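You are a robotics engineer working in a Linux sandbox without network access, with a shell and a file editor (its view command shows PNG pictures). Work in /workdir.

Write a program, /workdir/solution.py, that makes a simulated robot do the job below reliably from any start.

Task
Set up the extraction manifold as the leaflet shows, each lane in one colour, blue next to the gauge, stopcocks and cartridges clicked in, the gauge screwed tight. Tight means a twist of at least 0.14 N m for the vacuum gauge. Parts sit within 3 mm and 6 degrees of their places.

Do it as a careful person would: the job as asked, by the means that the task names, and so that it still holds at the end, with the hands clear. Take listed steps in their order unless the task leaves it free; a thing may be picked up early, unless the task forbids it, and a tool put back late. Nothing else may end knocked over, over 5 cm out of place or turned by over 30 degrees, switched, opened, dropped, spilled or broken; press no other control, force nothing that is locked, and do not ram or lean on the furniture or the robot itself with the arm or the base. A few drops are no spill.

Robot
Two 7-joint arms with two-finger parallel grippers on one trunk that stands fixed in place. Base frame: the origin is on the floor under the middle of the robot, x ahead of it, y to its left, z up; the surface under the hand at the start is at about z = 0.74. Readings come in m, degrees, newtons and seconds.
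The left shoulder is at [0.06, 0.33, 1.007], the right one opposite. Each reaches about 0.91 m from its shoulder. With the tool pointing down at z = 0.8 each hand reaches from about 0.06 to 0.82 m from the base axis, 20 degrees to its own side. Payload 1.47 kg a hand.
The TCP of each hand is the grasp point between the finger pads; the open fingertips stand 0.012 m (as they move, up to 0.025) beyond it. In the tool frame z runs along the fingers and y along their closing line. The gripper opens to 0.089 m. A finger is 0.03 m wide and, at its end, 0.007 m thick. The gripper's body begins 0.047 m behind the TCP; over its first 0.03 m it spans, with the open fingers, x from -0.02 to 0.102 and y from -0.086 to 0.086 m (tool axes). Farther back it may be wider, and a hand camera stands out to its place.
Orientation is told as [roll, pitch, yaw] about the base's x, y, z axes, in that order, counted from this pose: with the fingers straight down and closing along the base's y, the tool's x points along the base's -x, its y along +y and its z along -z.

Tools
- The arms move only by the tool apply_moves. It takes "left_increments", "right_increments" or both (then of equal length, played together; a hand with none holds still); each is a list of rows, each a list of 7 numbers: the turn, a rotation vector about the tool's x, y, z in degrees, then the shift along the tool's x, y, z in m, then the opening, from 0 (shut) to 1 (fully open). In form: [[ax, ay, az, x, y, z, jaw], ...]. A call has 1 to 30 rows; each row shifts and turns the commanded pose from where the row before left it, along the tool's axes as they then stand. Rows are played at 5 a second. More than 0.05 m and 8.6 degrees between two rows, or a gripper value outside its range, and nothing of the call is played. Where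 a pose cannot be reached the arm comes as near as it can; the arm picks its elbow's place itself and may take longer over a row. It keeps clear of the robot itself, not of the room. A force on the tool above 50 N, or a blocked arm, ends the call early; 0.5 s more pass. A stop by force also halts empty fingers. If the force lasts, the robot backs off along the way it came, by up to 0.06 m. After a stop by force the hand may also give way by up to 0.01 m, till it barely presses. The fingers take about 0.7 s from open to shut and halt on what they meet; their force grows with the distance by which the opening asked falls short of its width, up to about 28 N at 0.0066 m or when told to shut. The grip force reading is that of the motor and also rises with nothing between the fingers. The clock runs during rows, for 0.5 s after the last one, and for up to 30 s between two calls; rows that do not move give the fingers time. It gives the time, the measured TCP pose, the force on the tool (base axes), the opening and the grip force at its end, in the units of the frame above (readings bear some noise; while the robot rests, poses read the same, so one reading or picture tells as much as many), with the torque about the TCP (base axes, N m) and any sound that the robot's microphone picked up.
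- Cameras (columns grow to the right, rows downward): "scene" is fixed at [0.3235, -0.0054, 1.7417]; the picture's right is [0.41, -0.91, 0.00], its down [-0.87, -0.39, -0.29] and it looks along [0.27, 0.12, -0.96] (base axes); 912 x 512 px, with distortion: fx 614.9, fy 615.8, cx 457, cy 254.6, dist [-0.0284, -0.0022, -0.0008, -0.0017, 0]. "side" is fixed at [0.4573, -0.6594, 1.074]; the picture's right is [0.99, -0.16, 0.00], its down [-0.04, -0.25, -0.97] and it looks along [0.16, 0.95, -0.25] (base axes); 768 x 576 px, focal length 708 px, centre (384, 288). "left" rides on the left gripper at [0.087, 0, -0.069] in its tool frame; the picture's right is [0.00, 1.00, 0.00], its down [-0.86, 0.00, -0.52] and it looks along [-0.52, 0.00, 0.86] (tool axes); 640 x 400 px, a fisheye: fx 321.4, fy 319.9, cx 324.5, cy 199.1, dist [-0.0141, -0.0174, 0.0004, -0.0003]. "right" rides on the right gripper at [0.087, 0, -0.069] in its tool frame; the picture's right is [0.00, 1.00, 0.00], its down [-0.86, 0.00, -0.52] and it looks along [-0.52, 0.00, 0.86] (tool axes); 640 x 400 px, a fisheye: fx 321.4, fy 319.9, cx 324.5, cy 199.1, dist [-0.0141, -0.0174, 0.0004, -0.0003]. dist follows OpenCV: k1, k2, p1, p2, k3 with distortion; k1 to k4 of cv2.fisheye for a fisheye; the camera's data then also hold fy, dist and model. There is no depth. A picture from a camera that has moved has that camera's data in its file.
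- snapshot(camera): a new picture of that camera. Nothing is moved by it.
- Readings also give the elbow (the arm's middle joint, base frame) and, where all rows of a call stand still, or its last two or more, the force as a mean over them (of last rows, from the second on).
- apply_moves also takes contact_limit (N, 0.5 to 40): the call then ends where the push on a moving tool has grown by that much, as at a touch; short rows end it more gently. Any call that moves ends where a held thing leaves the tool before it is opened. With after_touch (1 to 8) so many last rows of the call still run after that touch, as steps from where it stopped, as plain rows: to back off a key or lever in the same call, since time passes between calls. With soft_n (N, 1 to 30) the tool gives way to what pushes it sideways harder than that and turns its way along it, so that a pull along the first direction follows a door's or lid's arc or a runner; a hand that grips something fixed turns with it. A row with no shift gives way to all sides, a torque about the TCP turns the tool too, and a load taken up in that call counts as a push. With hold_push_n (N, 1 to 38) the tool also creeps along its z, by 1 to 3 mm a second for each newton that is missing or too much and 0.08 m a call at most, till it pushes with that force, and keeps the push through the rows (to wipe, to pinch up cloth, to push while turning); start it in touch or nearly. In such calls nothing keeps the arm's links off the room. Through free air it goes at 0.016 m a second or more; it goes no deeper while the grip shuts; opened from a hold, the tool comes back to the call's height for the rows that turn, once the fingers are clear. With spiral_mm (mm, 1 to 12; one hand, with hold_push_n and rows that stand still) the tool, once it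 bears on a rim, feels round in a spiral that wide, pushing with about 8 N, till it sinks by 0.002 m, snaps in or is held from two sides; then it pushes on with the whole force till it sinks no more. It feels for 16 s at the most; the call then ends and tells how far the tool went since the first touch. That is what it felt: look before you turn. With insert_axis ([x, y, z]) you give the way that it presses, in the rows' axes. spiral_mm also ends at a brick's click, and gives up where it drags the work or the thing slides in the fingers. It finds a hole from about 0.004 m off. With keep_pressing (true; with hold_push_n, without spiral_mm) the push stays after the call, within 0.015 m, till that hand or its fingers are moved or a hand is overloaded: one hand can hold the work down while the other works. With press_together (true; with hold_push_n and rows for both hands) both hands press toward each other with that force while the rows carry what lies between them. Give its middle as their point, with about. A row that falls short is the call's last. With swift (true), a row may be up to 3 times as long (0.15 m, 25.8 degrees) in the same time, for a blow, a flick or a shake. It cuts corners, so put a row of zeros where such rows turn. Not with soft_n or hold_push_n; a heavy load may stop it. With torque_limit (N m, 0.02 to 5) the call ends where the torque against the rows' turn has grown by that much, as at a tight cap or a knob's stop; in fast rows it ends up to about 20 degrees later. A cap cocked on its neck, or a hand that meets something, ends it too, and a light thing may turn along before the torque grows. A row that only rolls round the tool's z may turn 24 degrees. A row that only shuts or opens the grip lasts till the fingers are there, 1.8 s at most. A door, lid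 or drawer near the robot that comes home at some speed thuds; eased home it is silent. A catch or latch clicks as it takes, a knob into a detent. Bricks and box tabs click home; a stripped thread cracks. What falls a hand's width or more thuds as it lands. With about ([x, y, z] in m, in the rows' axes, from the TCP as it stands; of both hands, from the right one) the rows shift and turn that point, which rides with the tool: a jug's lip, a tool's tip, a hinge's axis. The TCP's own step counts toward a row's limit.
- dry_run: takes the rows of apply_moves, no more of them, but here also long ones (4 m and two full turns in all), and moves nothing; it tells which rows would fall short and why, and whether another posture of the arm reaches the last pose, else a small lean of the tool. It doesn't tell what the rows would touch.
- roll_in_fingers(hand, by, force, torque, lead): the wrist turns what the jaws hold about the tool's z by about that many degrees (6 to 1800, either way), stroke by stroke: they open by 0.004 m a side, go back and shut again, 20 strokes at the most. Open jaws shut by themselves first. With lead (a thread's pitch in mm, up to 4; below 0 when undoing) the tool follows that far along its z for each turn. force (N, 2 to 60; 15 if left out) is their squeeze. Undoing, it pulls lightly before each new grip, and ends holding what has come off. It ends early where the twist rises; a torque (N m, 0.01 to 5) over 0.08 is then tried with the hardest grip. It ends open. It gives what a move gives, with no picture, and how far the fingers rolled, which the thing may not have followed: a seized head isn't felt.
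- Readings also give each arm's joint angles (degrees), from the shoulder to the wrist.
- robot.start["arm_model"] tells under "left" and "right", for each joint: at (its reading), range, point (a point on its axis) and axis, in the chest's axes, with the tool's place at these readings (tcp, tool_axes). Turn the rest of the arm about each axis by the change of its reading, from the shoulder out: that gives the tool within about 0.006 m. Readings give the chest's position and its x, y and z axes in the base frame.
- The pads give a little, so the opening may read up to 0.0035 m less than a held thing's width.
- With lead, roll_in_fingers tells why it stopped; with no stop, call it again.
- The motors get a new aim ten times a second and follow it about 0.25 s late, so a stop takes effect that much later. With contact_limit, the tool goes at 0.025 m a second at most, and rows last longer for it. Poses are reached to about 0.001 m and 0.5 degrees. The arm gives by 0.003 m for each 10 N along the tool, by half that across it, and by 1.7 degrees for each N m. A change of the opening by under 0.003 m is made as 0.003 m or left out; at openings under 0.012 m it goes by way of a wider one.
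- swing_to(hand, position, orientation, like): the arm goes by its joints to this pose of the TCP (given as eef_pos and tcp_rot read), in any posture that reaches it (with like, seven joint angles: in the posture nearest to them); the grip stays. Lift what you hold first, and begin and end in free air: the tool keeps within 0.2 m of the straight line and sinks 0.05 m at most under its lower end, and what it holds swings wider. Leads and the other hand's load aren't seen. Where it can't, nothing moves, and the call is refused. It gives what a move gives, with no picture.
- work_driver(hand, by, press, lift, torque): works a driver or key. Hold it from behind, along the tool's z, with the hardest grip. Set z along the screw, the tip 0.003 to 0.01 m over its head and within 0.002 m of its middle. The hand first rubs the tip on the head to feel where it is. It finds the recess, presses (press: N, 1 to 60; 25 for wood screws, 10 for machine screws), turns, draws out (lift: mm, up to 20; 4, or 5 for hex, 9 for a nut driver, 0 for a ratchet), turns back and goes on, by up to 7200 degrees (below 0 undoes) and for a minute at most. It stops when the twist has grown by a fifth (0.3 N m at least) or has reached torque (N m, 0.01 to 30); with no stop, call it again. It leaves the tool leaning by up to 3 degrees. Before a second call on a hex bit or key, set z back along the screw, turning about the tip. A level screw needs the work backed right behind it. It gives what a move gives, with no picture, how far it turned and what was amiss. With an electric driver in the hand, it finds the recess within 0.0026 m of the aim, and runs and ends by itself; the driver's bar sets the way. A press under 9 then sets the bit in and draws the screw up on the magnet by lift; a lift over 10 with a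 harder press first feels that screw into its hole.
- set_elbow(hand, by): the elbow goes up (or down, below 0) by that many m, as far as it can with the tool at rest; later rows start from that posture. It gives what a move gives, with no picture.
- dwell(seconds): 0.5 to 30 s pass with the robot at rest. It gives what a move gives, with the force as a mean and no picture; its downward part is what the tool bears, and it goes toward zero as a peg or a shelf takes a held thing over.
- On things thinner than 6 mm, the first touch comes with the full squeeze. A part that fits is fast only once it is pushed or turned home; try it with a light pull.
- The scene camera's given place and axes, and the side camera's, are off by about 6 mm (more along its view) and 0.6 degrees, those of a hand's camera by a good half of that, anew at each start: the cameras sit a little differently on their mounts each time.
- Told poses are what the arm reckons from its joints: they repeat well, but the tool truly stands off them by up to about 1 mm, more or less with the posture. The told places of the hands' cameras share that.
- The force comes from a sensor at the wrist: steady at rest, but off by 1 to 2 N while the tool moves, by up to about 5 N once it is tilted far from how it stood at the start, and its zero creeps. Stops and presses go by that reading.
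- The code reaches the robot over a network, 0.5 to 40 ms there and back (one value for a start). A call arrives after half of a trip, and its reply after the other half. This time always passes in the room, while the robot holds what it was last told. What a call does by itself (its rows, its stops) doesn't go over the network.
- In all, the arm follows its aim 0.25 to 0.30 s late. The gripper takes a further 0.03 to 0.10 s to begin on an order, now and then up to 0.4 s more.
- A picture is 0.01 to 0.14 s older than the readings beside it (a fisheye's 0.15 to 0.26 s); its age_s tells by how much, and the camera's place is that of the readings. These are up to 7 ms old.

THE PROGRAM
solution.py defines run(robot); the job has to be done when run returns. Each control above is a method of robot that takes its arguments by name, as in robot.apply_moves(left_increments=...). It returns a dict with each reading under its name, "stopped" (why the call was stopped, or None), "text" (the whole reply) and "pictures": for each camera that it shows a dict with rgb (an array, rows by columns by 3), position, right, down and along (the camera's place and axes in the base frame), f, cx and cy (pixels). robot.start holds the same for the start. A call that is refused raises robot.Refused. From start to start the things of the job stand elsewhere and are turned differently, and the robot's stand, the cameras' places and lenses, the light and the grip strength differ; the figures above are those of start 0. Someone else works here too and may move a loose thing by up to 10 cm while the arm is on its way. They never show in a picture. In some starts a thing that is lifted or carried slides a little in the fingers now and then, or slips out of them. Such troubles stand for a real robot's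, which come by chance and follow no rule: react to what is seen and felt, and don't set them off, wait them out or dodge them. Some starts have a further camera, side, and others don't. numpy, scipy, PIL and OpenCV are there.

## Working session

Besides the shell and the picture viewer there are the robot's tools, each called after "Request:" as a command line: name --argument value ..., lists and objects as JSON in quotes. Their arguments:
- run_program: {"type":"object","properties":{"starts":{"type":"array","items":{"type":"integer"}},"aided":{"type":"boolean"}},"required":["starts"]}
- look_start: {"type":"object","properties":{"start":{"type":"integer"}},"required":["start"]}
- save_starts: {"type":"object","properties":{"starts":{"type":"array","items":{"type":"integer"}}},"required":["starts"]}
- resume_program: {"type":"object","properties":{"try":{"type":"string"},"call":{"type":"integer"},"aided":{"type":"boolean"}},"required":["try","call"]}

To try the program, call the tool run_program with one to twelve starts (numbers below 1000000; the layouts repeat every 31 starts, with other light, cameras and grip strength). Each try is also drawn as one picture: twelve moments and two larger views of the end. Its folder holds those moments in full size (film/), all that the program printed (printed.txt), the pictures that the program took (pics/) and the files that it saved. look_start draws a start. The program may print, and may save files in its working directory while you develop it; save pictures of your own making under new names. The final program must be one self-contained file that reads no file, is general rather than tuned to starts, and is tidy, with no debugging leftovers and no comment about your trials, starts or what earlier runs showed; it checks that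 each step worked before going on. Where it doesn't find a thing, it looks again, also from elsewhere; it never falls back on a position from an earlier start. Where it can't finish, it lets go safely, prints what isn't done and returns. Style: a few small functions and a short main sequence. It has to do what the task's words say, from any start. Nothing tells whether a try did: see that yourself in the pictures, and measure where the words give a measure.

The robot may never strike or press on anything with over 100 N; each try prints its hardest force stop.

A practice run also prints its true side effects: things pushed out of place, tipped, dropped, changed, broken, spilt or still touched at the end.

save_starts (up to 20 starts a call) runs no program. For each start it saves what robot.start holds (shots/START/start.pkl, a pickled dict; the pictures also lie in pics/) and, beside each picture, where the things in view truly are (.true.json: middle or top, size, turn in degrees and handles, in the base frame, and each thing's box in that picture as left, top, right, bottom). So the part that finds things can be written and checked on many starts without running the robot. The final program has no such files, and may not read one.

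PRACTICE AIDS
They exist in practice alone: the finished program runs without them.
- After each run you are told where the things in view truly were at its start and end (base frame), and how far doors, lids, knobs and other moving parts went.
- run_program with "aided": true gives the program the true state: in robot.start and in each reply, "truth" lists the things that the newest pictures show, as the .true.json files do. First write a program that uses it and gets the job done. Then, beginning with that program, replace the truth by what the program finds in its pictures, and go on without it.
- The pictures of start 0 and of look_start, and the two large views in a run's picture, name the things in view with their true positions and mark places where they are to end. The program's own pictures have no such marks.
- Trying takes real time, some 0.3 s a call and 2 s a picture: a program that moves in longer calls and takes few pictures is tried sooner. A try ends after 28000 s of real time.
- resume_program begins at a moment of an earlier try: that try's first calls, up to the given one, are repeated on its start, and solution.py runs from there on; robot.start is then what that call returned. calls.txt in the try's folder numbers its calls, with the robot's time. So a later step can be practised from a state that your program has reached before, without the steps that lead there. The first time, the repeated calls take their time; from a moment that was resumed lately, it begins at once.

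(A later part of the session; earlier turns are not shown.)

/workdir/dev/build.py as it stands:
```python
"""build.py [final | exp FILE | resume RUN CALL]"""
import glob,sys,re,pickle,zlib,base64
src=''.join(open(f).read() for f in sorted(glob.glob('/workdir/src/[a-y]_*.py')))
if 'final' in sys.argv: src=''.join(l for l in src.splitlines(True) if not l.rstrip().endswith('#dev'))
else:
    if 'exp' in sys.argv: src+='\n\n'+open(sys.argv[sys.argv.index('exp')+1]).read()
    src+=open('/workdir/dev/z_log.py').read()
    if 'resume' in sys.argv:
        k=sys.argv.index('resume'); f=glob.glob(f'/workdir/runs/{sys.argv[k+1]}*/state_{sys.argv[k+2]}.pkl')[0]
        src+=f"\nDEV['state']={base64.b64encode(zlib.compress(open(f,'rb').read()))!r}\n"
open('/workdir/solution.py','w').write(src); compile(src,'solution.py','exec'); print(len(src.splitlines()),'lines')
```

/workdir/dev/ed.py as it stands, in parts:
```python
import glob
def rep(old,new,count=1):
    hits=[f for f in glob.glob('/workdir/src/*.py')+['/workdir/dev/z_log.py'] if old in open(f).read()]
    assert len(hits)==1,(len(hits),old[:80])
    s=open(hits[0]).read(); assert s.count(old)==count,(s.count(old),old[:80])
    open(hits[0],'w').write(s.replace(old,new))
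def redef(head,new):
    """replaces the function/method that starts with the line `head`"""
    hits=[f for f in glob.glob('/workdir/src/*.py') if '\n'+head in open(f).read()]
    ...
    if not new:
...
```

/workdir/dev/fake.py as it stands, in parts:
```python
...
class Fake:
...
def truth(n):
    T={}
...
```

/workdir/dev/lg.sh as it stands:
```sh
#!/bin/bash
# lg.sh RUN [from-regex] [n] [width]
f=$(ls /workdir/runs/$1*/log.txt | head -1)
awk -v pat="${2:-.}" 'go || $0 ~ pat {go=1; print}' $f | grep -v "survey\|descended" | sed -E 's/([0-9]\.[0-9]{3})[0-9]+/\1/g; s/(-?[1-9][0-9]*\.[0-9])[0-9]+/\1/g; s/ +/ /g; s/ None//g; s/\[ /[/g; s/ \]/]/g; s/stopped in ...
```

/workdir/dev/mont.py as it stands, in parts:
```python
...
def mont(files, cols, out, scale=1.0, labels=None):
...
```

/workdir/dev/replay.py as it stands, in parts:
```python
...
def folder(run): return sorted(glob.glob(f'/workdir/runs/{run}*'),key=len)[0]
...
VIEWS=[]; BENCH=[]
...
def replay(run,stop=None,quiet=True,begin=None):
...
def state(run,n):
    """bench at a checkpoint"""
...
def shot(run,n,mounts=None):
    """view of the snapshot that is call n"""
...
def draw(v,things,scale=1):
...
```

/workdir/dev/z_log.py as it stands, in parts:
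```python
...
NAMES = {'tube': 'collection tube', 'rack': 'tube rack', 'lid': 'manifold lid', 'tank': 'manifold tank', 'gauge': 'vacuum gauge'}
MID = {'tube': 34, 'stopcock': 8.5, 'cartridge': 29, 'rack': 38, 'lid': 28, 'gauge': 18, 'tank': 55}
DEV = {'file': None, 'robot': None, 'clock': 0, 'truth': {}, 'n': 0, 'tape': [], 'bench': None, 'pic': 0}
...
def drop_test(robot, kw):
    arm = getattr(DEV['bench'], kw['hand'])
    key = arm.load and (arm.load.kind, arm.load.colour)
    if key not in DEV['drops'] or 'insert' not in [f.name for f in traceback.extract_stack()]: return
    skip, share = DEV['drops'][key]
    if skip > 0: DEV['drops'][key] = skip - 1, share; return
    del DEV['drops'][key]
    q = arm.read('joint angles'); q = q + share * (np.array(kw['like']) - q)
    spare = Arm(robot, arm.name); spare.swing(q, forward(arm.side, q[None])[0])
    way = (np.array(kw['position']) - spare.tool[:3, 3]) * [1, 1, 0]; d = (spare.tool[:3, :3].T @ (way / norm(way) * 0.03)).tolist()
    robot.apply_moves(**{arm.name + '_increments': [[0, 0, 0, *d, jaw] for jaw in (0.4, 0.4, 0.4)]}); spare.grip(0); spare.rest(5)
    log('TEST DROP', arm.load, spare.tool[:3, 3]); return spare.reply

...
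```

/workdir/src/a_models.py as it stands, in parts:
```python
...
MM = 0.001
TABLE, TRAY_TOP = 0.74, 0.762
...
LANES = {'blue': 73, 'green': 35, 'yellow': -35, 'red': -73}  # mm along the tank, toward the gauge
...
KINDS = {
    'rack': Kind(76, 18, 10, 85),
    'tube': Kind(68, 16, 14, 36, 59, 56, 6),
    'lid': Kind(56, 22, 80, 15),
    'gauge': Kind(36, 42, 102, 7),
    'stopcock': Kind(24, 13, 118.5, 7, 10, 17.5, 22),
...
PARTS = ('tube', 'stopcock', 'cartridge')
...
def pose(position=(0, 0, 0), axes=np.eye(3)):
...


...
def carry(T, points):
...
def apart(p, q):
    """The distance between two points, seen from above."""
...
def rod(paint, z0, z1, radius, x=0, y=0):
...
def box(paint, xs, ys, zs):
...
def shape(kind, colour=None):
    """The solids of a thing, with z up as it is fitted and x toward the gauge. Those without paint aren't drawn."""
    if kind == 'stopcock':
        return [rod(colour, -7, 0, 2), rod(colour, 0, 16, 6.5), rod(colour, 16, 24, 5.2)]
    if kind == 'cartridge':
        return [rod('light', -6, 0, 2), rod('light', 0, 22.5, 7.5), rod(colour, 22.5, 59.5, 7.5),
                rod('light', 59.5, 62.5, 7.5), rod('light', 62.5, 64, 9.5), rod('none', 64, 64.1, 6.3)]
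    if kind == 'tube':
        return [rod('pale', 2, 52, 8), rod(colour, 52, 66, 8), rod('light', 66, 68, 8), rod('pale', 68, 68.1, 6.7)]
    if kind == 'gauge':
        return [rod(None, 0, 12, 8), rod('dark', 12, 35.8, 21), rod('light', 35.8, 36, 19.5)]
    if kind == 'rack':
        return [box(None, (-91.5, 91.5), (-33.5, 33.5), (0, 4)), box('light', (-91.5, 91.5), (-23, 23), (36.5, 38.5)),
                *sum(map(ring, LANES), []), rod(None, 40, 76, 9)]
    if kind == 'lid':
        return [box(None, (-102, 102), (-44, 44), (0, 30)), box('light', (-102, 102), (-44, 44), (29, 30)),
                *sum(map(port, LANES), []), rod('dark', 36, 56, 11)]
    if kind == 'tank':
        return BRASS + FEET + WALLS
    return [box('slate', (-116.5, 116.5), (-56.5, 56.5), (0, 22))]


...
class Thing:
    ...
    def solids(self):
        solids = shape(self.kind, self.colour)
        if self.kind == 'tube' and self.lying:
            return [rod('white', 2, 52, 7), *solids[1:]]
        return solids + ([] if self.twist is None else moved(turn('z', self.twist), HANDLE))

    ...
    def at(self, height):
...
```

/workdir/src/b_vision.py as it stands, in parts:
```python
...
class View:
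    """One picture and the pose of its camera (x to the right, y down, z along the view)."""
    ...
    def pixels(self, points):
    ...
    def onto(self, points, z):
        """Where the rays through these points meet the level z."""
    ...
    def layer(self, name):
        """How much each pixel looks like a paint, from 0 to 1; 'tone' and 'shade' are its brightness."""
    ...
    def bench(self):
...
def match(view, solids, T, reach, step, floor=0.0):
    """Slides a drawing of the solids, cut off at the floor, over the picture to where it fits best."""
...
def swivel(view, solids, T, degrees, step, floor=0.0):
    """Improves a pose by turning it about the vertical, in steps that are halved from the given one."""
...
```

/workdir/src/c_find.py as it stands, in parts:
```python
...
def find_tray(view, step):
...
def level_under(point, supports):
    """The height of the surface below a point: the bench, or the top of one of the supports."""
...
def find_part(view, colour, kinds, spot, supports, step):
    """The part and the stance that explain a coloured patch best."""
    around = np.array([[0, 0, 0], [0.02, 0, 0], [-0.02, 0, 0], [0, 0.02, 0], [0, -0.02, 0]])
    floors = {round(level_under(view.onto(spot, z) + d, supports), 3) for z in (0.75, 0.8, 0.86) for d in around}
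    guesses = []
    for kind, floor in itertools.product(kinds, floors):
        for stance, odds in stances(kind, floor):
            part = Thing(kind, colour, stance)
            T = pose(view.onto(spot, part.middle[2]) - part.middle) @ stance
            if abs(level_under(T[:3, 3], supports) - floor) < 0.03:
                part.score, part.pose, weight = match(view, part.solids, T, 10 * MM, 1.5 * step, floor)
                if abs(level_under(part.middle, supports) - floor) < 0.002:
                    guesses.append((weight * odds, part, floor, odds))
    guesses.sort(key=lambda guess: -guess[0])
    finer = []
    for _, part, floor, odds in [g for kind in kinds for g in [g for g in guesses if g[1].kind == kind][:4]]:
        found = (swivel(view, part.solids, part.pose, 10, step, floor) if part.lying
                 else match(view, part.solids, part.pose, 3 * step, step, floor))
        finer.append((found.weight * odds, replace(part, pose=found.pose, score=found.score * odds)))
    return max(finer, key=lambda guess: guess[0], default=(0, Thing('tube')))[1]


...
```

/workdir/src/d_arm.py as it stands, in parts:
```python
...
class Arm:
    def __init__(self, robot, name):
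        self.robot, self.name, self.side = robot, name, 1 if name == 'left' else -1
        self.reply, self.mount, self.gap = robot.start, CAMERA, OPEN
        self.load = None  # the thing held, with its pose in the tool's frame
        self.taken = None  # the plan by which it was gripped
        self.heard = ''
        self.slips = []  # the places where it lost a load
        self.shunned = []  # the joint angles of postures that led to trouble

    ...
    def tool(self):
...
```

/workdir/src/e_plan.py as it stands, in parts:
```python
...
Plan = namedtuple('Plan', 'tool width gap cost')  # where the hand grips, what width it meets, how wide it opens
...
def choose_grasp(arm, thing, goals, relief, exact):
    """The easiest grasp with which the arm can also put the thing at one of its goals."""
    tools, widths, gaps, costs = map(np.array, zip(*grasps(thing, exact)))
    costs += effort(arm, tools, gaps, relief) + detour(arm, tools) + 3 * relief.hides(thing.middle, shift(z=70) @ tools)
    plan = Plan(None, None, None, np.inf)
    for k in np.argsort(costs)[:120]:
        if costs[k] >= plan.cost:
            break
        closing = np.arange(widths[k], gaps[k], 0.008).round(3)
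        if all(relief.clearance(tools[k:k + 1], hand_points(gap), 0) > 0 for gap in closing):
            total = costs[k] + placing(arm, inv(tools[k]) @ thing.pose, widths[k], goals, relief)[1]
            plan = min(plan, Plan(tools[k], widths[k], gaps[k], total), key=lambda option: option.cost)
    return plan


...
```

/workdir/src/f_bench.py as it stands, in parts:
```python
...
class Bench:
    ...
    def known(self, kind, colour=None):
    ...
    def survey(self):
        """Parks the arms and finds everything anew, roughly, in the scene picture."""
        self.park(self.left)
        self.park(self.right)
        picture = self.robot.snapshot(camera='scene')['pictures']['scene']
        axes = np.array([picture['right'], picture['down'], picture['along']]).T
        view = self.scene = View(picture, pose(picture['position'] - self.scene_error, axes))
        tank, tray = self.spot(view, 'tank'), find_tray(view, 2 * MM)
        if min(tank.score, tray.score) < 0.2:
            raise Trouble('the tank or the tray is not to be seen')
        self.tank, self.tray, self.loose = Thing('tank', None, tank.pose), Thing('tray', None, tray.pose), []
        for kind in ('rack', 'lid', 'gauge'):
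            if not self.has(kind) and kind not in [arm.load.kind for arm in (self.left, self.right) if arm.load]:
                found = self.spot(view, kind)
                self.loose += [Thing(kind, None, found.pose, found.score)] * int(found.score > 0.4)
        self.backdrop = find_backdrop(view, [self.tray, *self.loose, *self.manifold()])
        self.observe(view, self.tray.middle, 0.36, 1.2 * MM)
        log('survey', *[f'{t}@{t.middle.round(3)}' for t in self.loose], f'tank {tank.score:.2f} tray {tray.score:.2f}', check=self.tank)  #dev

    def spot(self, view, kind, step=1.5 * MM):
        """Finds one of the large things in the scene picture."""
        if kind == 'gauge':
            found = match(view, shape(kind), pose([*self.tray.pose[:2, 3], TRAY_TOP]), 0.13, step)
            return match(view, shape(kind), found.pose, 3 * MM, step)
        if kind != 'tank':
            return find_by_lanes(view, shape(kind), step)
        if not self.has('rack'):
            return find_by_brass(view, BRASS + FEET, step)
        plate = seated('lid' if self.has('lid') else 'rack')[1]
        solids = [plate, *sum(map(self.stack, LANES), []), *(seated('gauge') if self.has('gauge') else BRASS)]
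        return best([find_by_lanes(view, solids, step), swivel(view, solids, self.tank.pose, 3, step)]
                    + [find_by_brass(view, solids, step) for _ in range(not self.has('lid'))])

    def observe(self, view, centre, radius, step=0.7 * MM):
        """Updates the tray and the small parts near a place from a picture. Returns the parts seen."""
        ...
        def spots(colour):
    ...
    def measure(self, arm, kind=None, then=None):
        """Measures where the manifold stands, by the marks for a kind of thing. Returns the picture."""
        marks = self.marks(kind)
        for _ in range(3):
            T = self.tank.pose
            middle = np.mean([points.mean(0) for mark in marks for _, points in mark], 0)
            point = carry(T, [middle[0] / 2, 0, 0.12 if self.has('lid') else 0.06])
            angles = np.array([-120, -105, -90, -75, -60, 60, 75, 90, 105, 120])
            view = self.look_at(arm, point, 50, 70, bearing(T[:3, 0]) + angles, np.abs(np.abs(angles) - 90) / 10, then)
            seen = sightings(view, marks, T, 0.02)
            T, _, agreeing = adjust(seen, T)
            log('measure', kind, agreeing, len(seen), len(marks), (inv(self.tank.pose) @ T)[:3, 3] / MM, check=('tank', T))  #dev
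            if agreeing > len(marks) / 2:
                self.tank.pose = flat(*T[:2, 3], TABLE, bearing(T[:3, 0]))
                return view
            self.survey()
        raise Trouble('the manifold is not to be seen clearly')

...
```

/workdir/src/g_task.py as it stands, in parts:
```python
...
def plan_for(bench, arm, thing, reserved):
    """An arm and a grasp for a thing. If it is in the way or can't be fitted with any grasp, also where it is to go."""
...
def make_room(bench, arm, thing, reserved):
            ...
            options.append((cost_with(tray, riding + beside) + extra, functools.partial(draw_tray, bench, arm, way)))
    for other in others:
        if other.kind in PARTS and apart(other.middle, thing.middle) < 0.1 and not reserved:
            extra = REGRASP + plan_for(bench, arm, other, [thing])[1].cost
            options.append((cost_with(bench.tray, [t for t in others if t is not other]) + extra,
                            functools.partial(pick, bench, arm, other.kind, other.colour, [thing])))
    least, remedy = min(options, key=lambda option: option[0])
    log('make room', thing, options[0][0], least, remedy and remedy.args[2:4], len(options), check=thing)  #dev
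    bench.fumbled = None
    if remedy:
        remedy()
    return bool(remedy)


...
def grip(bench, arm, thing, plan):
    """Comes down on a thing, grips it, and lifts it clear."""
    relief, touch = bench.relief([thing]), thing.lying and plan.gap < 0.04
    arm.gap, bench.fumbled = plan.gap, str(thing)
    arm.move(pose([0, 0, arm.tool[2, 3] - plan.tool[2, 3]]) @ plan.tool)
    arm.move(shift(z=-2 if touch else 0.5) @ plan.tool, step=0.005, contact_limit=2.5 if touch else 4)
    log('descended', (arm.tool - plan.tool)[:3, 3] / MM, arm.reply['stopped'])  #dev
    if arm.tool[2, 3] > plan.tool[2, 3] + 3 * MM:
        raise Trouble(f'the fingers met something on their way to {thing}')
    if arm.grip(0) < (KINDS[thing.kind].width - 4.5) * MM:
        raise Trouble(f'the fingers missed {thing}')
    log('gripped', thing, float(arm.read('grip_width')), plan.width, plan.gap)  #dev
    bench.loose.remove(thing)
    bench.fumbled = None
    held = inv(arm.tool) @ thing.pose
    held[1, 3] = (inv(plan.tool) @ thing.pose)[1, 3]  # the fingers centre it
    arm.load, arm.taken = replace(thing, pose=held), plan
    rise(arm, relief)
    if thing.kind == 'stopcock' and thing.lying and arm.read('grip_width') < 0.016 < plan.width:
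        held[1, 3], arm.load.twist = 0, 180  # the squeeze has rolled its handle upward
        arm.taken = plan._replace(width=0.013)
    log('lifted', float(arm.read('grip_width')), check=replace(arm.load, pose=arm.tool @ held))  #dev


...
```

```bash
cd /workdir; dev/lg.sh 028_start62 '===== the rack' 14 170; echo; dev/lg.sh 028_start62 'TEST DROP the green cartridge' 30 170; echo; dev/lg.sh 028_start73 'TEST DROP the yellow tube' 26 170;  grep -B12 -A3 "not to be seen" runs/028_start62/log.txt | cut -c1-170
```

```text
 25 #14 p5 ===== rack
 32 #17 p6 hover rack 1.3 False (1.0, ([-0.585, -0.472, 0.]),) [err [0.5 0.4 0.] yaw -0.7]
 32 #17 p6 plan left 1.0 direct 0.030 [-0.9 -0.4 -0.] [0. 0. -1.]
 38 #20 p6 gripped rack 0.018 0.018 0.030
 39 #21 p6 text: ['SANK']
 39 #21 p6 TROUBLE rack slipped out of fingers
 52 #29 p8 inspect rack 0.178 0.033 0 0 [11.4 -5.5 0.] [err [249.4 47.3 10.] yaw 174.5]
 58 #32 p9 hover rack 1.8 False (1.0, ([0.477, 0.062, 0.]),) [err [0.6 0.2 0.] yaw -0.3]
 58 #32 p9 plan left 1.0 direct 0.030 [-0.9 -0.4 -0.] [0. 0. -1.]
 63 #35 p9 gripped rack 0.018 0.018 0.030
 65 #36 p9 lifted 0.018 [err [0. 0.6 0.2] yaw -0.3]
 70 #39 p10 measure rack 5 5 5 [-0.047 -2.6 -2.2] [err [0.4 0.1 -2.2] yaw 0.0]
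 70 #39 p10 in hand 4 [-0.075 0.409 0.241] 0.017
 81 #43 p10 lower [0.11 -0.405 0.541] TOUCH [-0.1 -0.2 0.] [err [-0.3 -0.4 0.5] yaw -0.9]

 1247 #655 p108 TEST DROP green cartridge [0.695 -0.014 0.915]
 1247 #655 p108 TROUBLE green cartridge slipped out of fingers
 1267 #665 p110 inspect green cartridge 0.113 0.032 0.547 0.068 [-1.5 0.009 0.] [err [-227.9 55.8 141.5] tilt 88]
 1269 #668 p111 inspect green stopcock 0.961 0.013 0.928 0.009 [-0.06 0.432 0.] [err [0.4 1.3 0.] yaw -0.7]
 1272 #671 p112 hover green cartridge 0.963 False ((0.642), ([-0.757, 1.9, 0.]),) [err [0.2 1.6 0.5] tilt 88]
 1272 #671 p112 plan right 0.522 direct 0.031 [0.9 0.5 -0.] [-0. -0. -1.]
 1276 #673 p112 TROUBLE fingers met something on their way to green cartridge
 1290 #682 p114 inspect green cartridge 0.110 0.031 0.533 0.067 [-1.1 0.164 0.] [err [-227.6 56. 141.5] tilt 88]
 1292 #685 p115 inspect green stopcock 0.998 0.013 0.937 0.009 [-0.442 0.01 0.] [err [-0. 0.8 0.] yaw -0.6]
 1292 #685 p115 awkward green cartridge 0.969 [err [1.2 -0.7 0.5] tilt 88]
 1294 #688 p116 make room green cartridge 50.7 50.7 3 [err [-0.1 1.1 0.5] tilt 88]
 1300 #691 p117 hover green cartridge 0.735 False ((0.638), ([0.291, 0.184, 0.]),) [err [0.1 1.6 0.5] tilt 88]
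 1300 #691 p117 plan right 0.522 direct 0.031 [0.9 0.5 -0.] [-0. -0. -1.]
 1305 #693 p117 TROUBLE fingers met something on their way to green cartridge
 1318 #702 p119 inspect green cartridge 0.107 0.031 0.528 0.066 [-1.2 0.276 0.] [err [-225.6 56.1 141.5] tilt 88]
 1320 #705 p120 inspect green stopcock 0.960 0.012 0.895 0.009 [-0.35 0.392 0.] [err [0.1 1.2 0.] yaw -0.6]
 1320 #705 p120 awkward green cartridge 0.972 [err [1.9 -0.9 0.5] tilt 88]
 1322 #708 p121 make room green cartridge 50.7 50.7 3 [err [0.4 0.6 0.5] tilt 88]
 1328 #711 p122 hover green cartridge 0.734 False ((0.641), ([0.237, 0.219, 0.]),) [err [0.5 1. 0.5] tilt 88]
 1328 #711 p122 plan right 0.520 direct 0.031 [0.9 0.5 -0.] [-0. -0. -1.]
 1332 #713 p122 TROUBLE fingers met something on their way to green cartridge
 1347 #722 p124 inspect green cartridge 0.109 0.031 0.519 0.065 [-1.2 -0.08 0.] [err [-226.7 55.7 141.5] tilt 88]
 1349 #725 p125 inspect green stopcock 0.978 0.013 0.964 0.009 [-0.58 0.131 0.] [err [-0.2 0.9 0.] yaw -1.0]
 1349 #725 p125 awkward green cartridge 0.965 [err [1.1 -1.3 0.5] tilt 88]
 1352 #728 p126 make room green cartridge 50.7 50.7 3 [err [-0.2 1. 0.5] tilt 88]
 1358 #731 p127 hover green cartridge 0.736 False ((0.648), ([0.255, -0.187, 0.]),) [err [-0.1 1. 0.5] tilt 88]
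 1358 #731 p127 plan right 0.518 direct 0.031 [0.9 0.5 -0.] [-0. -0. -1.]
 1362 #733 p127 TROUBLE fingers met something on their way to green cartridge
 1374 #742 p129 inspect green cartridge 0.112 0.032 0.561 0.070 [-1.4 0.189 0.] [err [-226.8 56. 141.5] tilt 88]
 1376 #745 p130 inspect green stopcock 0.987 0.013 0.942 0.009 [-0.418 0.327 0.] [err [0. 1.1 0.] yaw -0.6]

 382 #201 p38 TEST DROP yellow tube [0.552 -0.017 0.92]
 382 #201 p38 TROUBLE yellow tube slipped out of fingers
 406 #211 p40 inspect yellow tube 0.536 0.099 0.877 0.136 [0.434 0.877 0.] [err [-80.6 194.8 18.] tilt 91]
 406 #211 p40 awkward yellow tube inf [err [2.1 -5.4 -22.] tilt 91]
 410 #215 p41 make room yellow tube inf inf 2 [err [-16.3 1.7 -22.] tilt 91]
 410 #215 p41 awkward yellow tube inf [err [-16.3 1.7 -22.] tilt 91]
 424 #222 p43 hover yellow tube 10.2 False
 437 #228 p45 search [0.539 -0.159 0.748]
 441 #231 p46 search [0.729 -0.028 0.746] yellow stopcock 0.75
 444 #234 p47 search [0.688 -0.098 0.793] yellow cartridge 0.78 yellow stopcock 0.69
 449 #237 p48 search [0.65 -0.08 0.762] yellow cartridge 0.92 yellow stopcock 0.69
 454 #240 p49 search [0.51 0.06 0.762]
 456 #243 p50 search [0.51 -0.08 0.762]
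 460 #246 p51 search [0.65 0.06 0.762] yellow stopcock 0.85
 463 #249 p52 search [0.65 -0.22 0.762] yellow cartridge 0.77
 466 #252 p53 search [0.79 -0.08 0.762] yellow stopcock 0.63
 471 #255 p54 search [0.51 -0.22 0.762]
 476 #258 p55 search [0.37 0.06 0.762]
 478 #261 p56 search [0.37 -0.08 0.762]
 483 #264 p57 search [0.51 0.2 0.762]
 486 #267 p58 search [0.79 -0.22 0.762]
 488 #270 p59 search [0.65 0.2 0.762]
 498 #276 p60 search [0.79 0.06 0.762] yellow stopcock 0.82
 507 #281 p61 search [0.65 -0.36 0.762]
 510 #284 p62 search [0.37 0.2 0.762]
 513 #287 p63 search [0.37 -0.22 0.762]
  624 #325 p63 ===== the gauge
  634 #331 p64 hover the gauge 1.304 False ((0.6445627), ([-2.53 ,  1.513,  0.   ]), None) [err [-0.9  0.9  0. ]]
  634 #331 p64 plan right 0.318 direct 0.054 [ 1.   0.3 -0. ] [-0. -0. -1.]
  638 #333 p64 descended [0.113 0.308 1.212] None
  640 #334 p64 gripped the gauge 0.042 0.042 0.054
  641 #335 p64 lifted 0.042 [err [-0.5  0.3  0. ] tilt 1]
  646 #338 p65 measure gauge 3 3 6 [-0.608 -0.187 -0.076] [err [-0.5 -0.3 -0.1] yaw 0.1]
  650 #341 p66 survey the blue cartridge@[ 0.652 -0.165  0.749] the blue stopcock@[0.559 0.048 0.746] the green stopcock@[0.681 0.029 0.746] the green cartridge@[ 0.621 -
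  657 #345 p67 measure gauge 3 3 6 [ 0.078 -0.481  0.013] [err [-0.3 -0.4  0. ] yaw 0.1]
  662 #348 p68 survey the blue cartridge@[ 0.652 -0.165  0.749] the blue stopcock@[0.559 0.048 0.746] the green stopcock@[0.681 0.029 0.746] the green cartridge@[ 0.621 -
  669 #352 p69 measure gauge 3 3 6 [-0.102 -1.052 -0.151] [err [-0.9 -0.4 -0.2] yaw 0.2]
  673 #355 p70 survey the blue cartridge@[ 0.652 -0.165  0.749] the blue stopcock@[0.559 0.048 0.746] the green stopcock@[0.681 0.029 0.746] the green cartridge@[ 0.621 -
  673 #355 p70 TROUBLE the manifold is not to be seen clearly
  686 #360 p70 put down [ 1.013 -0.892  1.112] [err [-2.2  1.9 -1.2]]
  694 #366 p71 survey the gauge@[ 0.572 -0.068  0.792] the blue cartridge@[ 0.652 -0.165  0.749] the blue stopcock@[0.559 0.048 0.746] the green stopcock@[0.681 0.029 0.7
  700 #369 p72 inspect the gauge 0.20243406 0.039 0 0 [-11.834  10.502   0.   ] [err [-179.4  -40.    80. ]]
```

```bash
cd /workdir && grep -A3 "#671" runs/028_start62/log.txt | cut -c1-200; cd dev; python3 - <<'E'
from replay import *
ims=[]
for run,n in (('028_start62',338),('028_start62',671),('028_start73',215),('028_start73',222),('028_start73',237),('028_start73',243)):
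    v=shot(run,n); ims.append(v.picture['rgb'][...,::-1].copy())
mont(ims,3,'/workdir/view/a.png',1,list(range(6)))
E
```

```text
 1272 #671 p112 hover the green cartridge 0.963 False ((0.6426255), ([-0.757,  1.918,  0.   ]), None) [err [0.2 1.6 0.5] tilt 88]
 1272 #671 p112 plan right 0.522 direct 0.031 [ 0.9  0.5 -0. ] [-0. -0. -1.]
 1276 #673 p112 descended [-0.891  0.118  6.098] TOUCH 
 1276 #673 p112 TROUBLE the fingers met something on their way to the green cartridge
 1283 #678 p113 survey the green cartridge@[ 0.587 -0.085  0.771] the yellow cartridge@[ 0.593 -0.159  0.749] the red cartridge@[ 0.668 -0.067  0.793] tank 0.92 tray 0.88 [err [ 1.3 -0.7  0. ] yaw -0.
```

View /workdir/view/a.png

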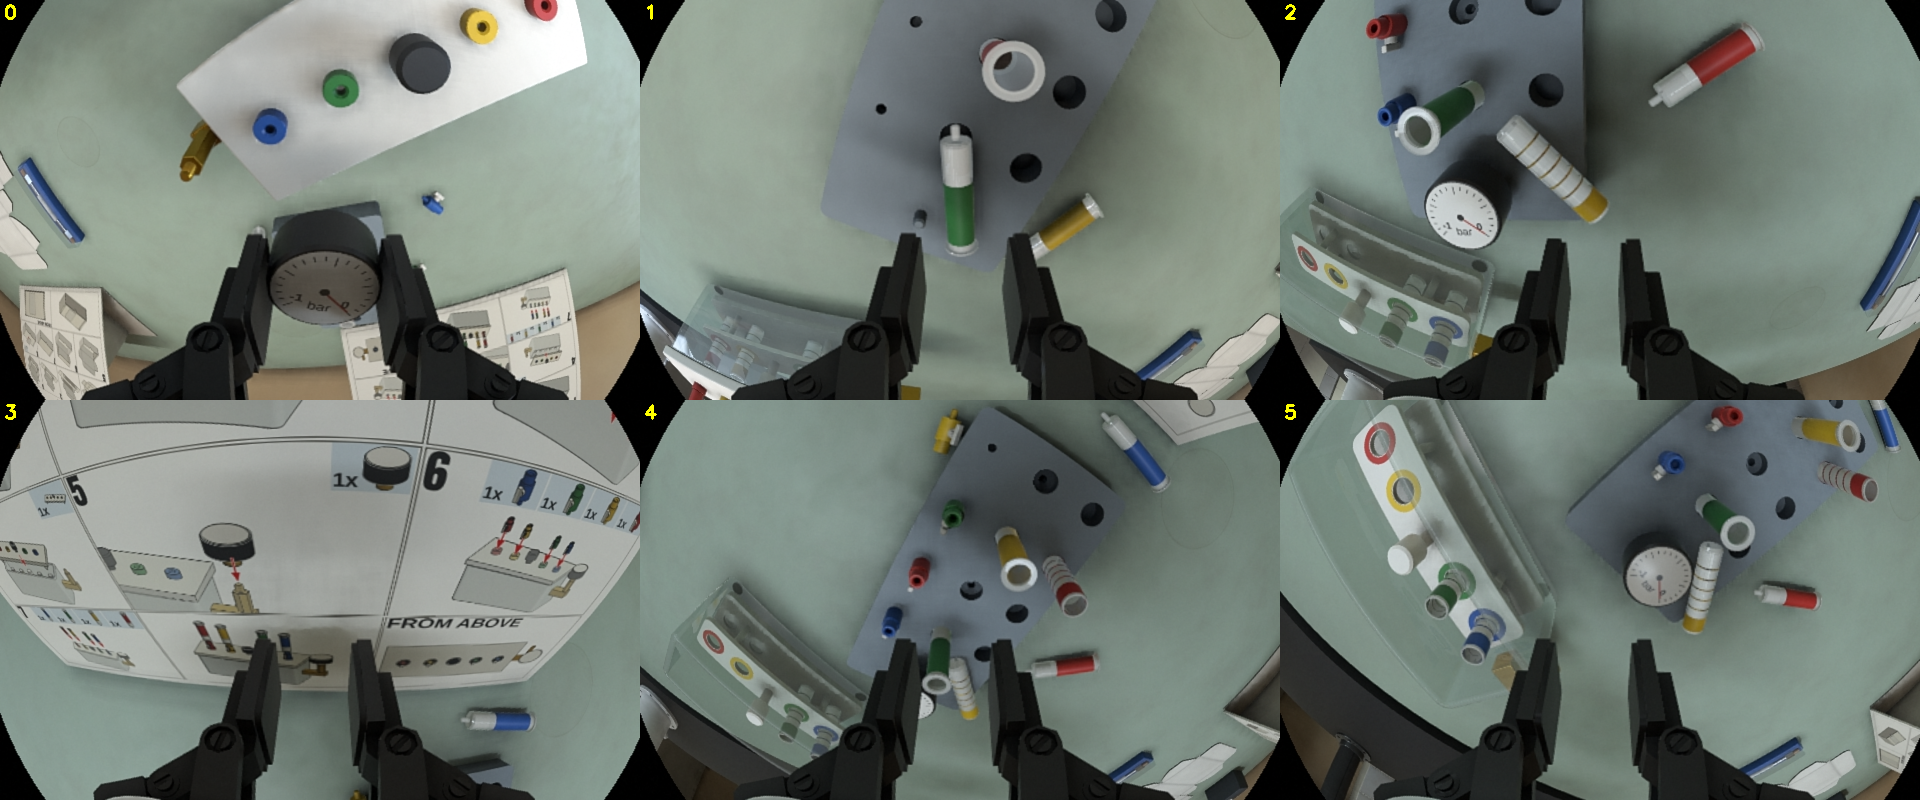

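```bash
cd /workdir/dev && python3 - <<'E'
from ed import *
rep("    return [box('slate', (-116.5, 116.5), (-56.5, 56.5), (0, 22))]",
    "    return [box('slate', (-116.5, 116.5), (-56.5, 56.5), (0, 22)), rod(None, 22, 31, 4, -85), rod(None, 22, 31, 4, 85)]")
rep("around = np.array([[0, 0, 0], [0.02, 0, 0], [-0.02, 0, 0], [0, 0.02, 0], [0, -0.02, 0]])",
    "around = 0.025 * np.array([[0, 0, 0], [1, 0, 0], [-1, 0, 0], [0, 1, 0], [0, -1, 0]])")
rep("if abs(level_under(part.middle, supports) - floor) < 0.002:","if abs(level_under(part.at(KINDS[kind].top / 2), supports) - floor) < 0.002:")
rep("if agreeing > len(marks) / 2:","if agreeing > min(len(marks) / 2, 2):")
rep("""    plan = Plan(None, None, None, np.inf)
""","""    for tool in arm.missed:
        costs += 15 * (apart(tools[:, :3, 3], tool[:3, 3]) < 6 * MM) * (np.abs(tools[:, :3, 1] @ tool[:3, 1]) > 0.98)
    plan = Plan(None, None, None, np.inf)
""")
rep("""        self.shunned = []  # the joint""","""        self.missed = []  # the tool poses of grips that got nothing
        self.shunned = []  # the joint""")
rep("""    arm.gap, bench.fumbled = plan.gap, str(thing)
""","""    arm.gap, bench.fumbled = plan.gap, str(thing)
    arm.missed.append(plan.tool)
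""")
rep("""    bench.fumbled = None
    held =""","""    bench.fumbled, arm.missed = None, []
    held =""")
E
python3 - <<'E'
from replay import *
for run,cp,n,c in (('028_start73',None,215,'yellow'),('028_start73',None,243,'yellow'),('028_start73',None,237,'yellow')):
    cps=sorted(int(f.split('_')[-1][:-4]) for f in glob.glob(folder(run)+'/state_*.pkl'))
    b=state(run,[x for x in cps if x<n][-1]); v=shot(run,n); x=v.truth['yellow collection tube']
    seen=b.observe(v,np.array(x['centre']),0.07)
    print(n,[(str(t),t.lying,round(t.score,2),((t.at(34)-x['centre'])/MM).round()) for t in seen if t.colour==c])
    t=b.known('tube','yellow'); b.left.reply=b.right.reply=b.robot.start
    h,p,g=plan_for(b,b.right,t,()); print(h.name,p.cost,g is not None)
E
```

```text
215 []
right 12.105393197594088 False
243 []
right 12.105393197594088 False
237 [('the yellow tube', np.True_, np.float32(0.42), array([0., 0., 0.]))]
left 17.39545670780238 False
```

```bash
cd /workdir/dev && cat > a8.py <<'E'
from replay import *
rows=[]
for run,n,name in [(a.split(':')[0],int(a.split(':')[1]),a.split(':')[2]) for a in sys.argv[1:]]:
    v=shot(run,n); t=v.truth[name+' collection tube']; c=np.int32(v.pixels(np.array(t['centre'])))
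    pad=lambda a:cv2.copyMakeBorder(np.float32(a),80,80,80,80,cv2.BORDER_CONSTANT)
    sl=np.s_[c[1]+5:c[1]+155,c[0]+5:c[0]+155]
    g=lambda a:np.repeat(np.clip(a,0,255)[...,None],3,2)
    b=state(run,[c for c in sorted(int(f.split('_')[-1][:-4]) for f in glob.glob(folder(run)+'/state_*.pkl')) if c<n][-1])
    b.tray.pose=swivel(v,b.tray.solids,b.tray.pose,2,1.5*MM).pose
    sp=min(v.spots(name,0.772),key=lambda p:apart(v.onto(p,t['centre'][2]),t['centre']))
    for k in PARTS[::-1]:
        p=find_part(v,name,[k],sp,[b.tray],0.7*MM); floor=level_under(p.at(30),[b.tray]) if p.pose is not None else 0
        if p.pose is not None: print(n,k,p.lying,round(p.score,2),'%.4f'%match(v,p.solids,p.pose,2*MM,0.7*MM,floor).weight,((p.at(MID[k])-t['centre'])/MM).round())
    ims=[draw(v,[p]),g((v.layer('tone')-16.6)*60+128),g(v.layer('white')*255),g(v.layer(name)*255)]
    rows.append(np.vstack([cv2.resize(np.uint8(pad(i)[sl]),None,fx=1.8,fy=1.8,interpolation=cv2.INTER_CUBIC) for i in ims]))
cv2.imwrite('/workdir/view/a.png',np.hstack(rows))
E
python3 a8.py 028_start73:215:yellow 028_start73:243:yellow 028_start73:237:yellow 028_start73:231:yellow; grep -h "hover the .* tube\|search" ../runs/028*/log.txt | grep -v "\]$" | grep "tube.*tilt 9" | cut -c1-170 | head -30
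```

```text
215 cartridge True 0.33 0.0583 [-33. -15. -21.]
215 stopcock True 0.48 0.0620 [-37. -17. -24.]
215 tube True 0.32 0.0962 [-0.  1.  0.]
243 cartridge True 0.35 0.0493 [-25. -33. -21.]
243 stopcock True 0.42 0.0428 [-25. -44. -24.]
243 tube True 0.39 0.0696 [ -6. -19. -22.]
237 cartridge True 0.32 0.0471 [-43. -30. -21.]
237 stopcock True 0.33 0.0346 [-46. -34. -24.]
237 tube True 0.42 0.1012 [0. 0. 0.]
231 cartridge True 0.13 0.0197 [-29. -24. -21.]
231 stopcock True 0.08 0.0090 [-53. -29. -24.]
231 tube True 0.22 0.0421 [-53. -10. -22.]
```

View /workdir/view/a.png

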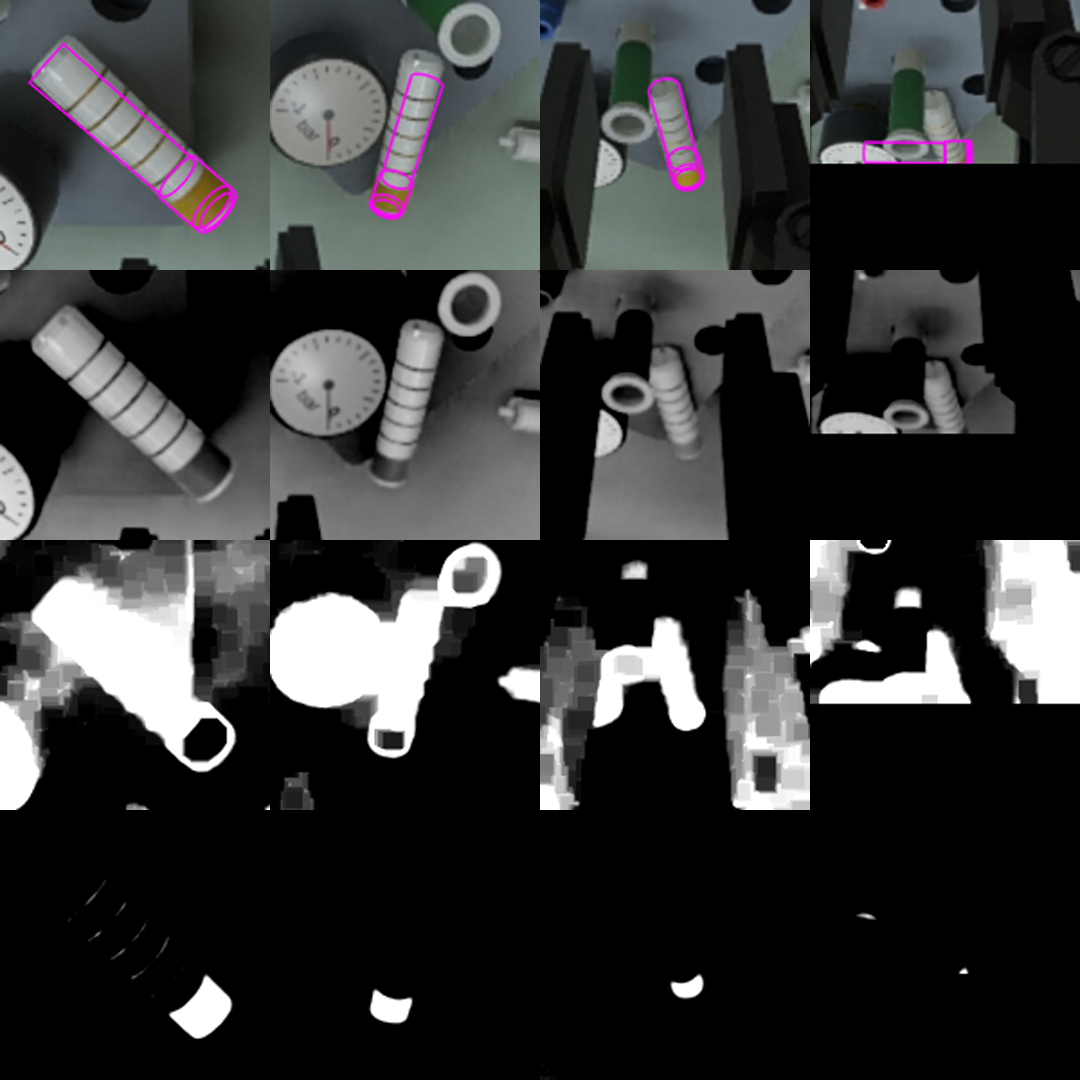

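```bash
cd /workdir/dev && python3 - <<'E'
from ed import *
rep("""        if self.kind == 'tube' and self.lying:
            return [rod('white', 2, 52, 7), *solids[1:]]
""","""        if self.kind == 'tube' and self.lying:  # it stands out from the tray by its brightness, from the bench by its hue
            return [rod('light' if self.pose[2, 3] > TRAY_TOP else 'white', 2, 52, 7), *solids[1:]]
""")
E
python3 a8.py 028_start73:215:yellow 028_start73:243:yellow 028_start73:237:yellow | grep tube; python3 rt.py "02[1-6]" 1 2>&1 | tail; grep -h "tube.*\(hover\|search\|plan\)\|\(hover\|search\).*tube\|lifted\|DROP" ../runs/028_start74/log.txt | cut -c1-170 | head -30
```

```text
215 tube True 0.58 0.1331 [0. 0. 0.]
243 tube True 0.55 0.1003 [-0.  1.  0.]
237 tube True 0.5 0.0938 [-1.  0.  0.]
022_start40 353 red stopcock [0.695, -0.124, 0.751] 125 BAD [('cartridge', np.True_, 0.7, array([-30.,  -4.,  -2.])), ('stopcock', np.True_, 0.45, array([-9.,  4., -5.]))]
023_start58 49 blue stopcock [0.64, 0.079, 0.745] 90 BAD []
023_start72 66 green cartridge [0.646, -0.195, 0.781] 0 BAD []
026_start103 113 green collection tube [0.784, -0.235, 0.78] 0 BAD []
216 4 0.4 s each
   46 #24 p6 lifted 0.018 [err [-1.8 -0.8 -0.3] yaw 0.1]
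  106 #59 p15 hover the blue tube 3.313 False ((0.8829761), ([-0.294, -0.059,  0.   ]), None) [err [0.3 0.2 0. ]]
  115 #63 p15 lifted 0.015 [err [-0.1  0.3  0.2] tilt 1]
  115 #64 p15 TEST DROP the blue tube [0.489 0.032 0.919]
  162 #86 p21 search [ 0.567 -0.012  0.762] the blue tube 0.82 [err [-0.2 -0.3  0. ]]
  166 #89 p22 hover the blue tube 2.748 False ((0.852257), ([-0.018, -0.072,  0.   ]), None) [err [-0.2 -0.3  0. ]]
  174 #93 p22 lifted 0.016 [err [ 0.  -0.3 -0. ]]
  199 #110 p25 hover the green tube 2.300 False ((0.8045634), ([-0.095, -1.155,  0.   ]), None) [err [ 0.6 -0.5  0. ]]
  207 #114 p25 lifted 0.015 [err [ 0.6 -0.4 -0.2] tilt 1]
  207 #115 p25 TEST DROP the green tube [ 0.699 -0.068  0.922]
  234 #128 p28 hover the green tube 1.656 False ((0.69734967), ([-8.914,  4.383, 16.   ]), None) [err [0.2 0.5 0. ]]
  241 #132 p28 lifted 0.016 [err [ 0.6  1.  -0.4] tilt 1]
  265 #149 p31 hover the yellow tube 11.498 False None
  279 #156 p33 search [ 0.738 -0.187  0.793] the yellow cartridge 0.90 the yellow stopcock 0.70 the yellow tube 0.78 [err [0.3 0.6 0. ]]
  284 #159 p34 hover the yellow tube 0.834 False ((0.85109746), ([ 0.295, -0.161,  0.   ]), None) [err [0.6 0.5 0. ]]
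  291 #163 p34 lifted 0.015 [err [0.1 0.3 0.2]]
  314 #180 p37 hover the red tube 3.987 False ((0.79410815), ([-0.339, -0.639,  0.   ]), None) [err [ 0.1 -0.3  0. ]]
  322 #184 p37 lifted 0.016 [err [-0.1  0.2  0. ]]
  322 #185 p37 TEST DROP the red tube [ 0.705 -0.102  0.914]
  358 #201 p41 hover the red tube 28.515 False ((0.41631025), ([-0.263,  0.604,  0.   ]), None) [err [-0.   0.2  0. ] tilt 91]
  368 #205 p41 lifted 0.015 [err [-0.6 -0.1 -0.2]]
  384 #212 p42 hover the red tube 14.272 False ((0.5808373), ([ 0.51 , -1.351,  0.   ]), None) [err [-0.3  0.2  0. ] tilt 91]
  394 #216 p42 lifted 0.015 [err [-0.5  0.4  0.3]]
  431 #239 p45 lifted 0.022 [err [-0.5 -1.3 -0.2] yaw -0.5]
  461 #260 p48 lifted 0.041 [err [-0.1  0.5  0.2]]
  575 #281 p51 lifted 0.013 [err [ 1.6 -0.7 -0.4] yaw -1.4 tilt 3]
  659 #326 p56 lifted 0.013 [err [0.7 1.  0.3] yaw -1.8 tilt 1]
  737 #369 p61 lifted 0.013 [err [-0.1  0.8 -1.2] yaw -1.6]
  737 #370 p61 TEST DROP the blue stopcock [ 0.552 -0.018  0.891]
  776 #392 p64 lifted 0.020 [err [-1.   0.2  0.7]]
```

```bash
cd /workdir/dev && python3 - <<'E'
from ed import *
rep("""            found = match(view, shape(kind), pose([*self.tray.pose[:2, 3], TRAY_TOP]), 0.13, step)
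            return match(view, shape(kind), found.pose, 3 * MM, step)
""","""            for level, reach in ((TRAY_TOP, 0.13), (TABLE, 0.25)):
                found = match(view, shape(kind), pose([*self.tray.pose[:2, 3], level]), reach, step)
                found = match(view, shape(kind), found.pose, 3 * MM, step)
                if found.score > 0.4 and abs(level_under(found.pose[:3, 3], [self.tray]) - level) < MM:
                    break
            return found
""")
E
cat > x_drop.py <<'E'
def drop_plan(robot):
    rng = np.random.default_rng(int(abs(robot.start['left_eef_pos'][0]) * 1e4))
    DEV['drops'] = {(kind, colour): (0, rng.uniform(0.1, 0.7)) for kind, n in (('tube', 2), ('stopcock', 3), ('cartridge', 3)) for colour in rng.permutation(list(LANES))[:n]}
    DEV['drops'].update({(kind, None): (0, rng.uniform(0.1, 0.3)) for kind in ('rack', 'lid')})
job_run = run
def run(robot):
    drop_plan(robot)
    job_run(robot)
E
sed -i "s/for jaw in (0.4, 0.4, 0.4)/for jaw in (0.6 if arm.load.kind == 'gauge' else 0.4,) * 3/; s/norm(way) \* 0.03/norm(way) * (0.03 if arm.load.kind in PARTS else 0.005)/" z_log.py
cat > a11.py <<'E'
from fake import *
for n in range(31):
    r=Fake(n); b=Bench(r); T=truth(n); DEV['file']=open('/tmp/replay.log','w')
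    pic=r.start['pictures']['scene']; v=View(pic,pose(pic['position'],np.array([pic['right'],pic['down'],pic['along']]).T)); VIEWS.clear()
    b.tray=Thing('tray',None,find_tray(v,2*MM).pose); out=[]
    for k in ('tank','rack','lid','gauge'):
        m=b.spot(v,k); t=T[NAMES[k]]
        out.append('%s %.2f %3.0f'%(k,m.score,norm(carry(m.pose,[0.024*(k=='tank'),0,MID[k]*MM])-t['centre'])/MM) if m.pose is not None else k+' none')
    print(n,*out,flush=True)
E
python3 a11.py
```

```text
0 tank 0.72  14 rack 0.81  10 lid 1.01  14 gauge 1.03  10
1 tank 0.77   1 rack 0.72   3 lid 0.30 191 gauge 1.04   2
2 tank 0.73   9 rack 0.62  10 lid 0.52   6 gauge 0.99   9
3 tank 0.67  17 rack 0.14 392 lid 0.96  19 gauge 1.01  14
4 tank 0.69   9 rack 0.45   8 lid 0.94   7 gauge 0.99   8
5 tank 0.59   6 rack 0.62   6 lid 1.00   7 gauge 0.47   7
6 tank 0.75  17 rack 0.64  19 lid 0.64  19 gauge 0.78  13
7 tank 0.66   3 rack 0.67   3 lid 0.49   3 gauge 1.00   2
8 tank 0.72  15 rack 0.77  13 lid 1.04  14 gauge 0.91  15
9 tank 0.68   2 rack 0.74   2 lid 0.23 245 gauge 1.02   1
10 tank 0.74  12 rack 0.67  13 lid 1.01  14 gauge 0.96  12
11 tank 0.77  16 rack 0.66  17 lid 0.99  17 gauge 1.00  16
12 tank 0.71   5 rack 0.77   5 lid 0.92   4 gauge 0.88  10
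13 tank 0.62  13 rack 0.20  12 lid 1.05  12 gauge 0.97  13
14 tank 0.64  14 rack 0.65  11 lid 0.92  10 gauge 0.99  13
15 tank 0.68   7 rack 0.76   9 lid 0.73  13 gauge 0.98   7
16 tank 0.73   9 rack 0.62  10 lid 0.43  10 gauge 1.02  10
17 tank 0.63   3 rack 0.41   6 lid 1.00   5 gauge 1.04   4
18 tank 0.66  15 rack 0.35  11 lid 0.98  11 gauge 0.96  15
19 tank 0.65   9 rack 0.71  13 lid 0.94  10 gauge 1.02  11
20 tank 0.28 257 rack 0.82   2 lid 0.29 245 gauge 1.03   1
21 tank 0.73  11 rack 0.85  12 lid 0.71  11 gauge 0.98  10
22 tank 0.66  11 rack 0.80  10 lid 0.98   8 gauge 0.94  13
23 tank 0.67  12 rack 0.11 279 lid 0.50   8 gauge 0.99  10
24 tank 0.76   2 rack 0.67   4 lid 1.02   3 gauge 0.98   7
25 tank 0.60  10 rack 0.54  12 lid 0.94  14 gauge 0.95   9
26 tank 0.66   7 rack 0.54   6 lid 0.80   6 gauge 1.01   4
27 tank 0.78   4 rack 0.53   6 lid 1.04   4 gauge 0.98   8
28 tank 0.58   5 rack 0.19 216 lid 0.79   2 gauge 0.95   4
29 tank 0.71  18 rack 0.27  17 lid 0.12 196 gauge 0.99  17
30 tank 0.73   9 rack 0.74  11 lid 1.01  12 gauge 0.93   8
```

```bash
cd /workdir && sed -i 's/min(tank.score, tray.score) < 0.2:/min(tank.score, tray.score) < 0.25:/' src/f_bench.py && python3 dev/build.py exp dev/x_drop.py
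```

```text
1662 lines
```

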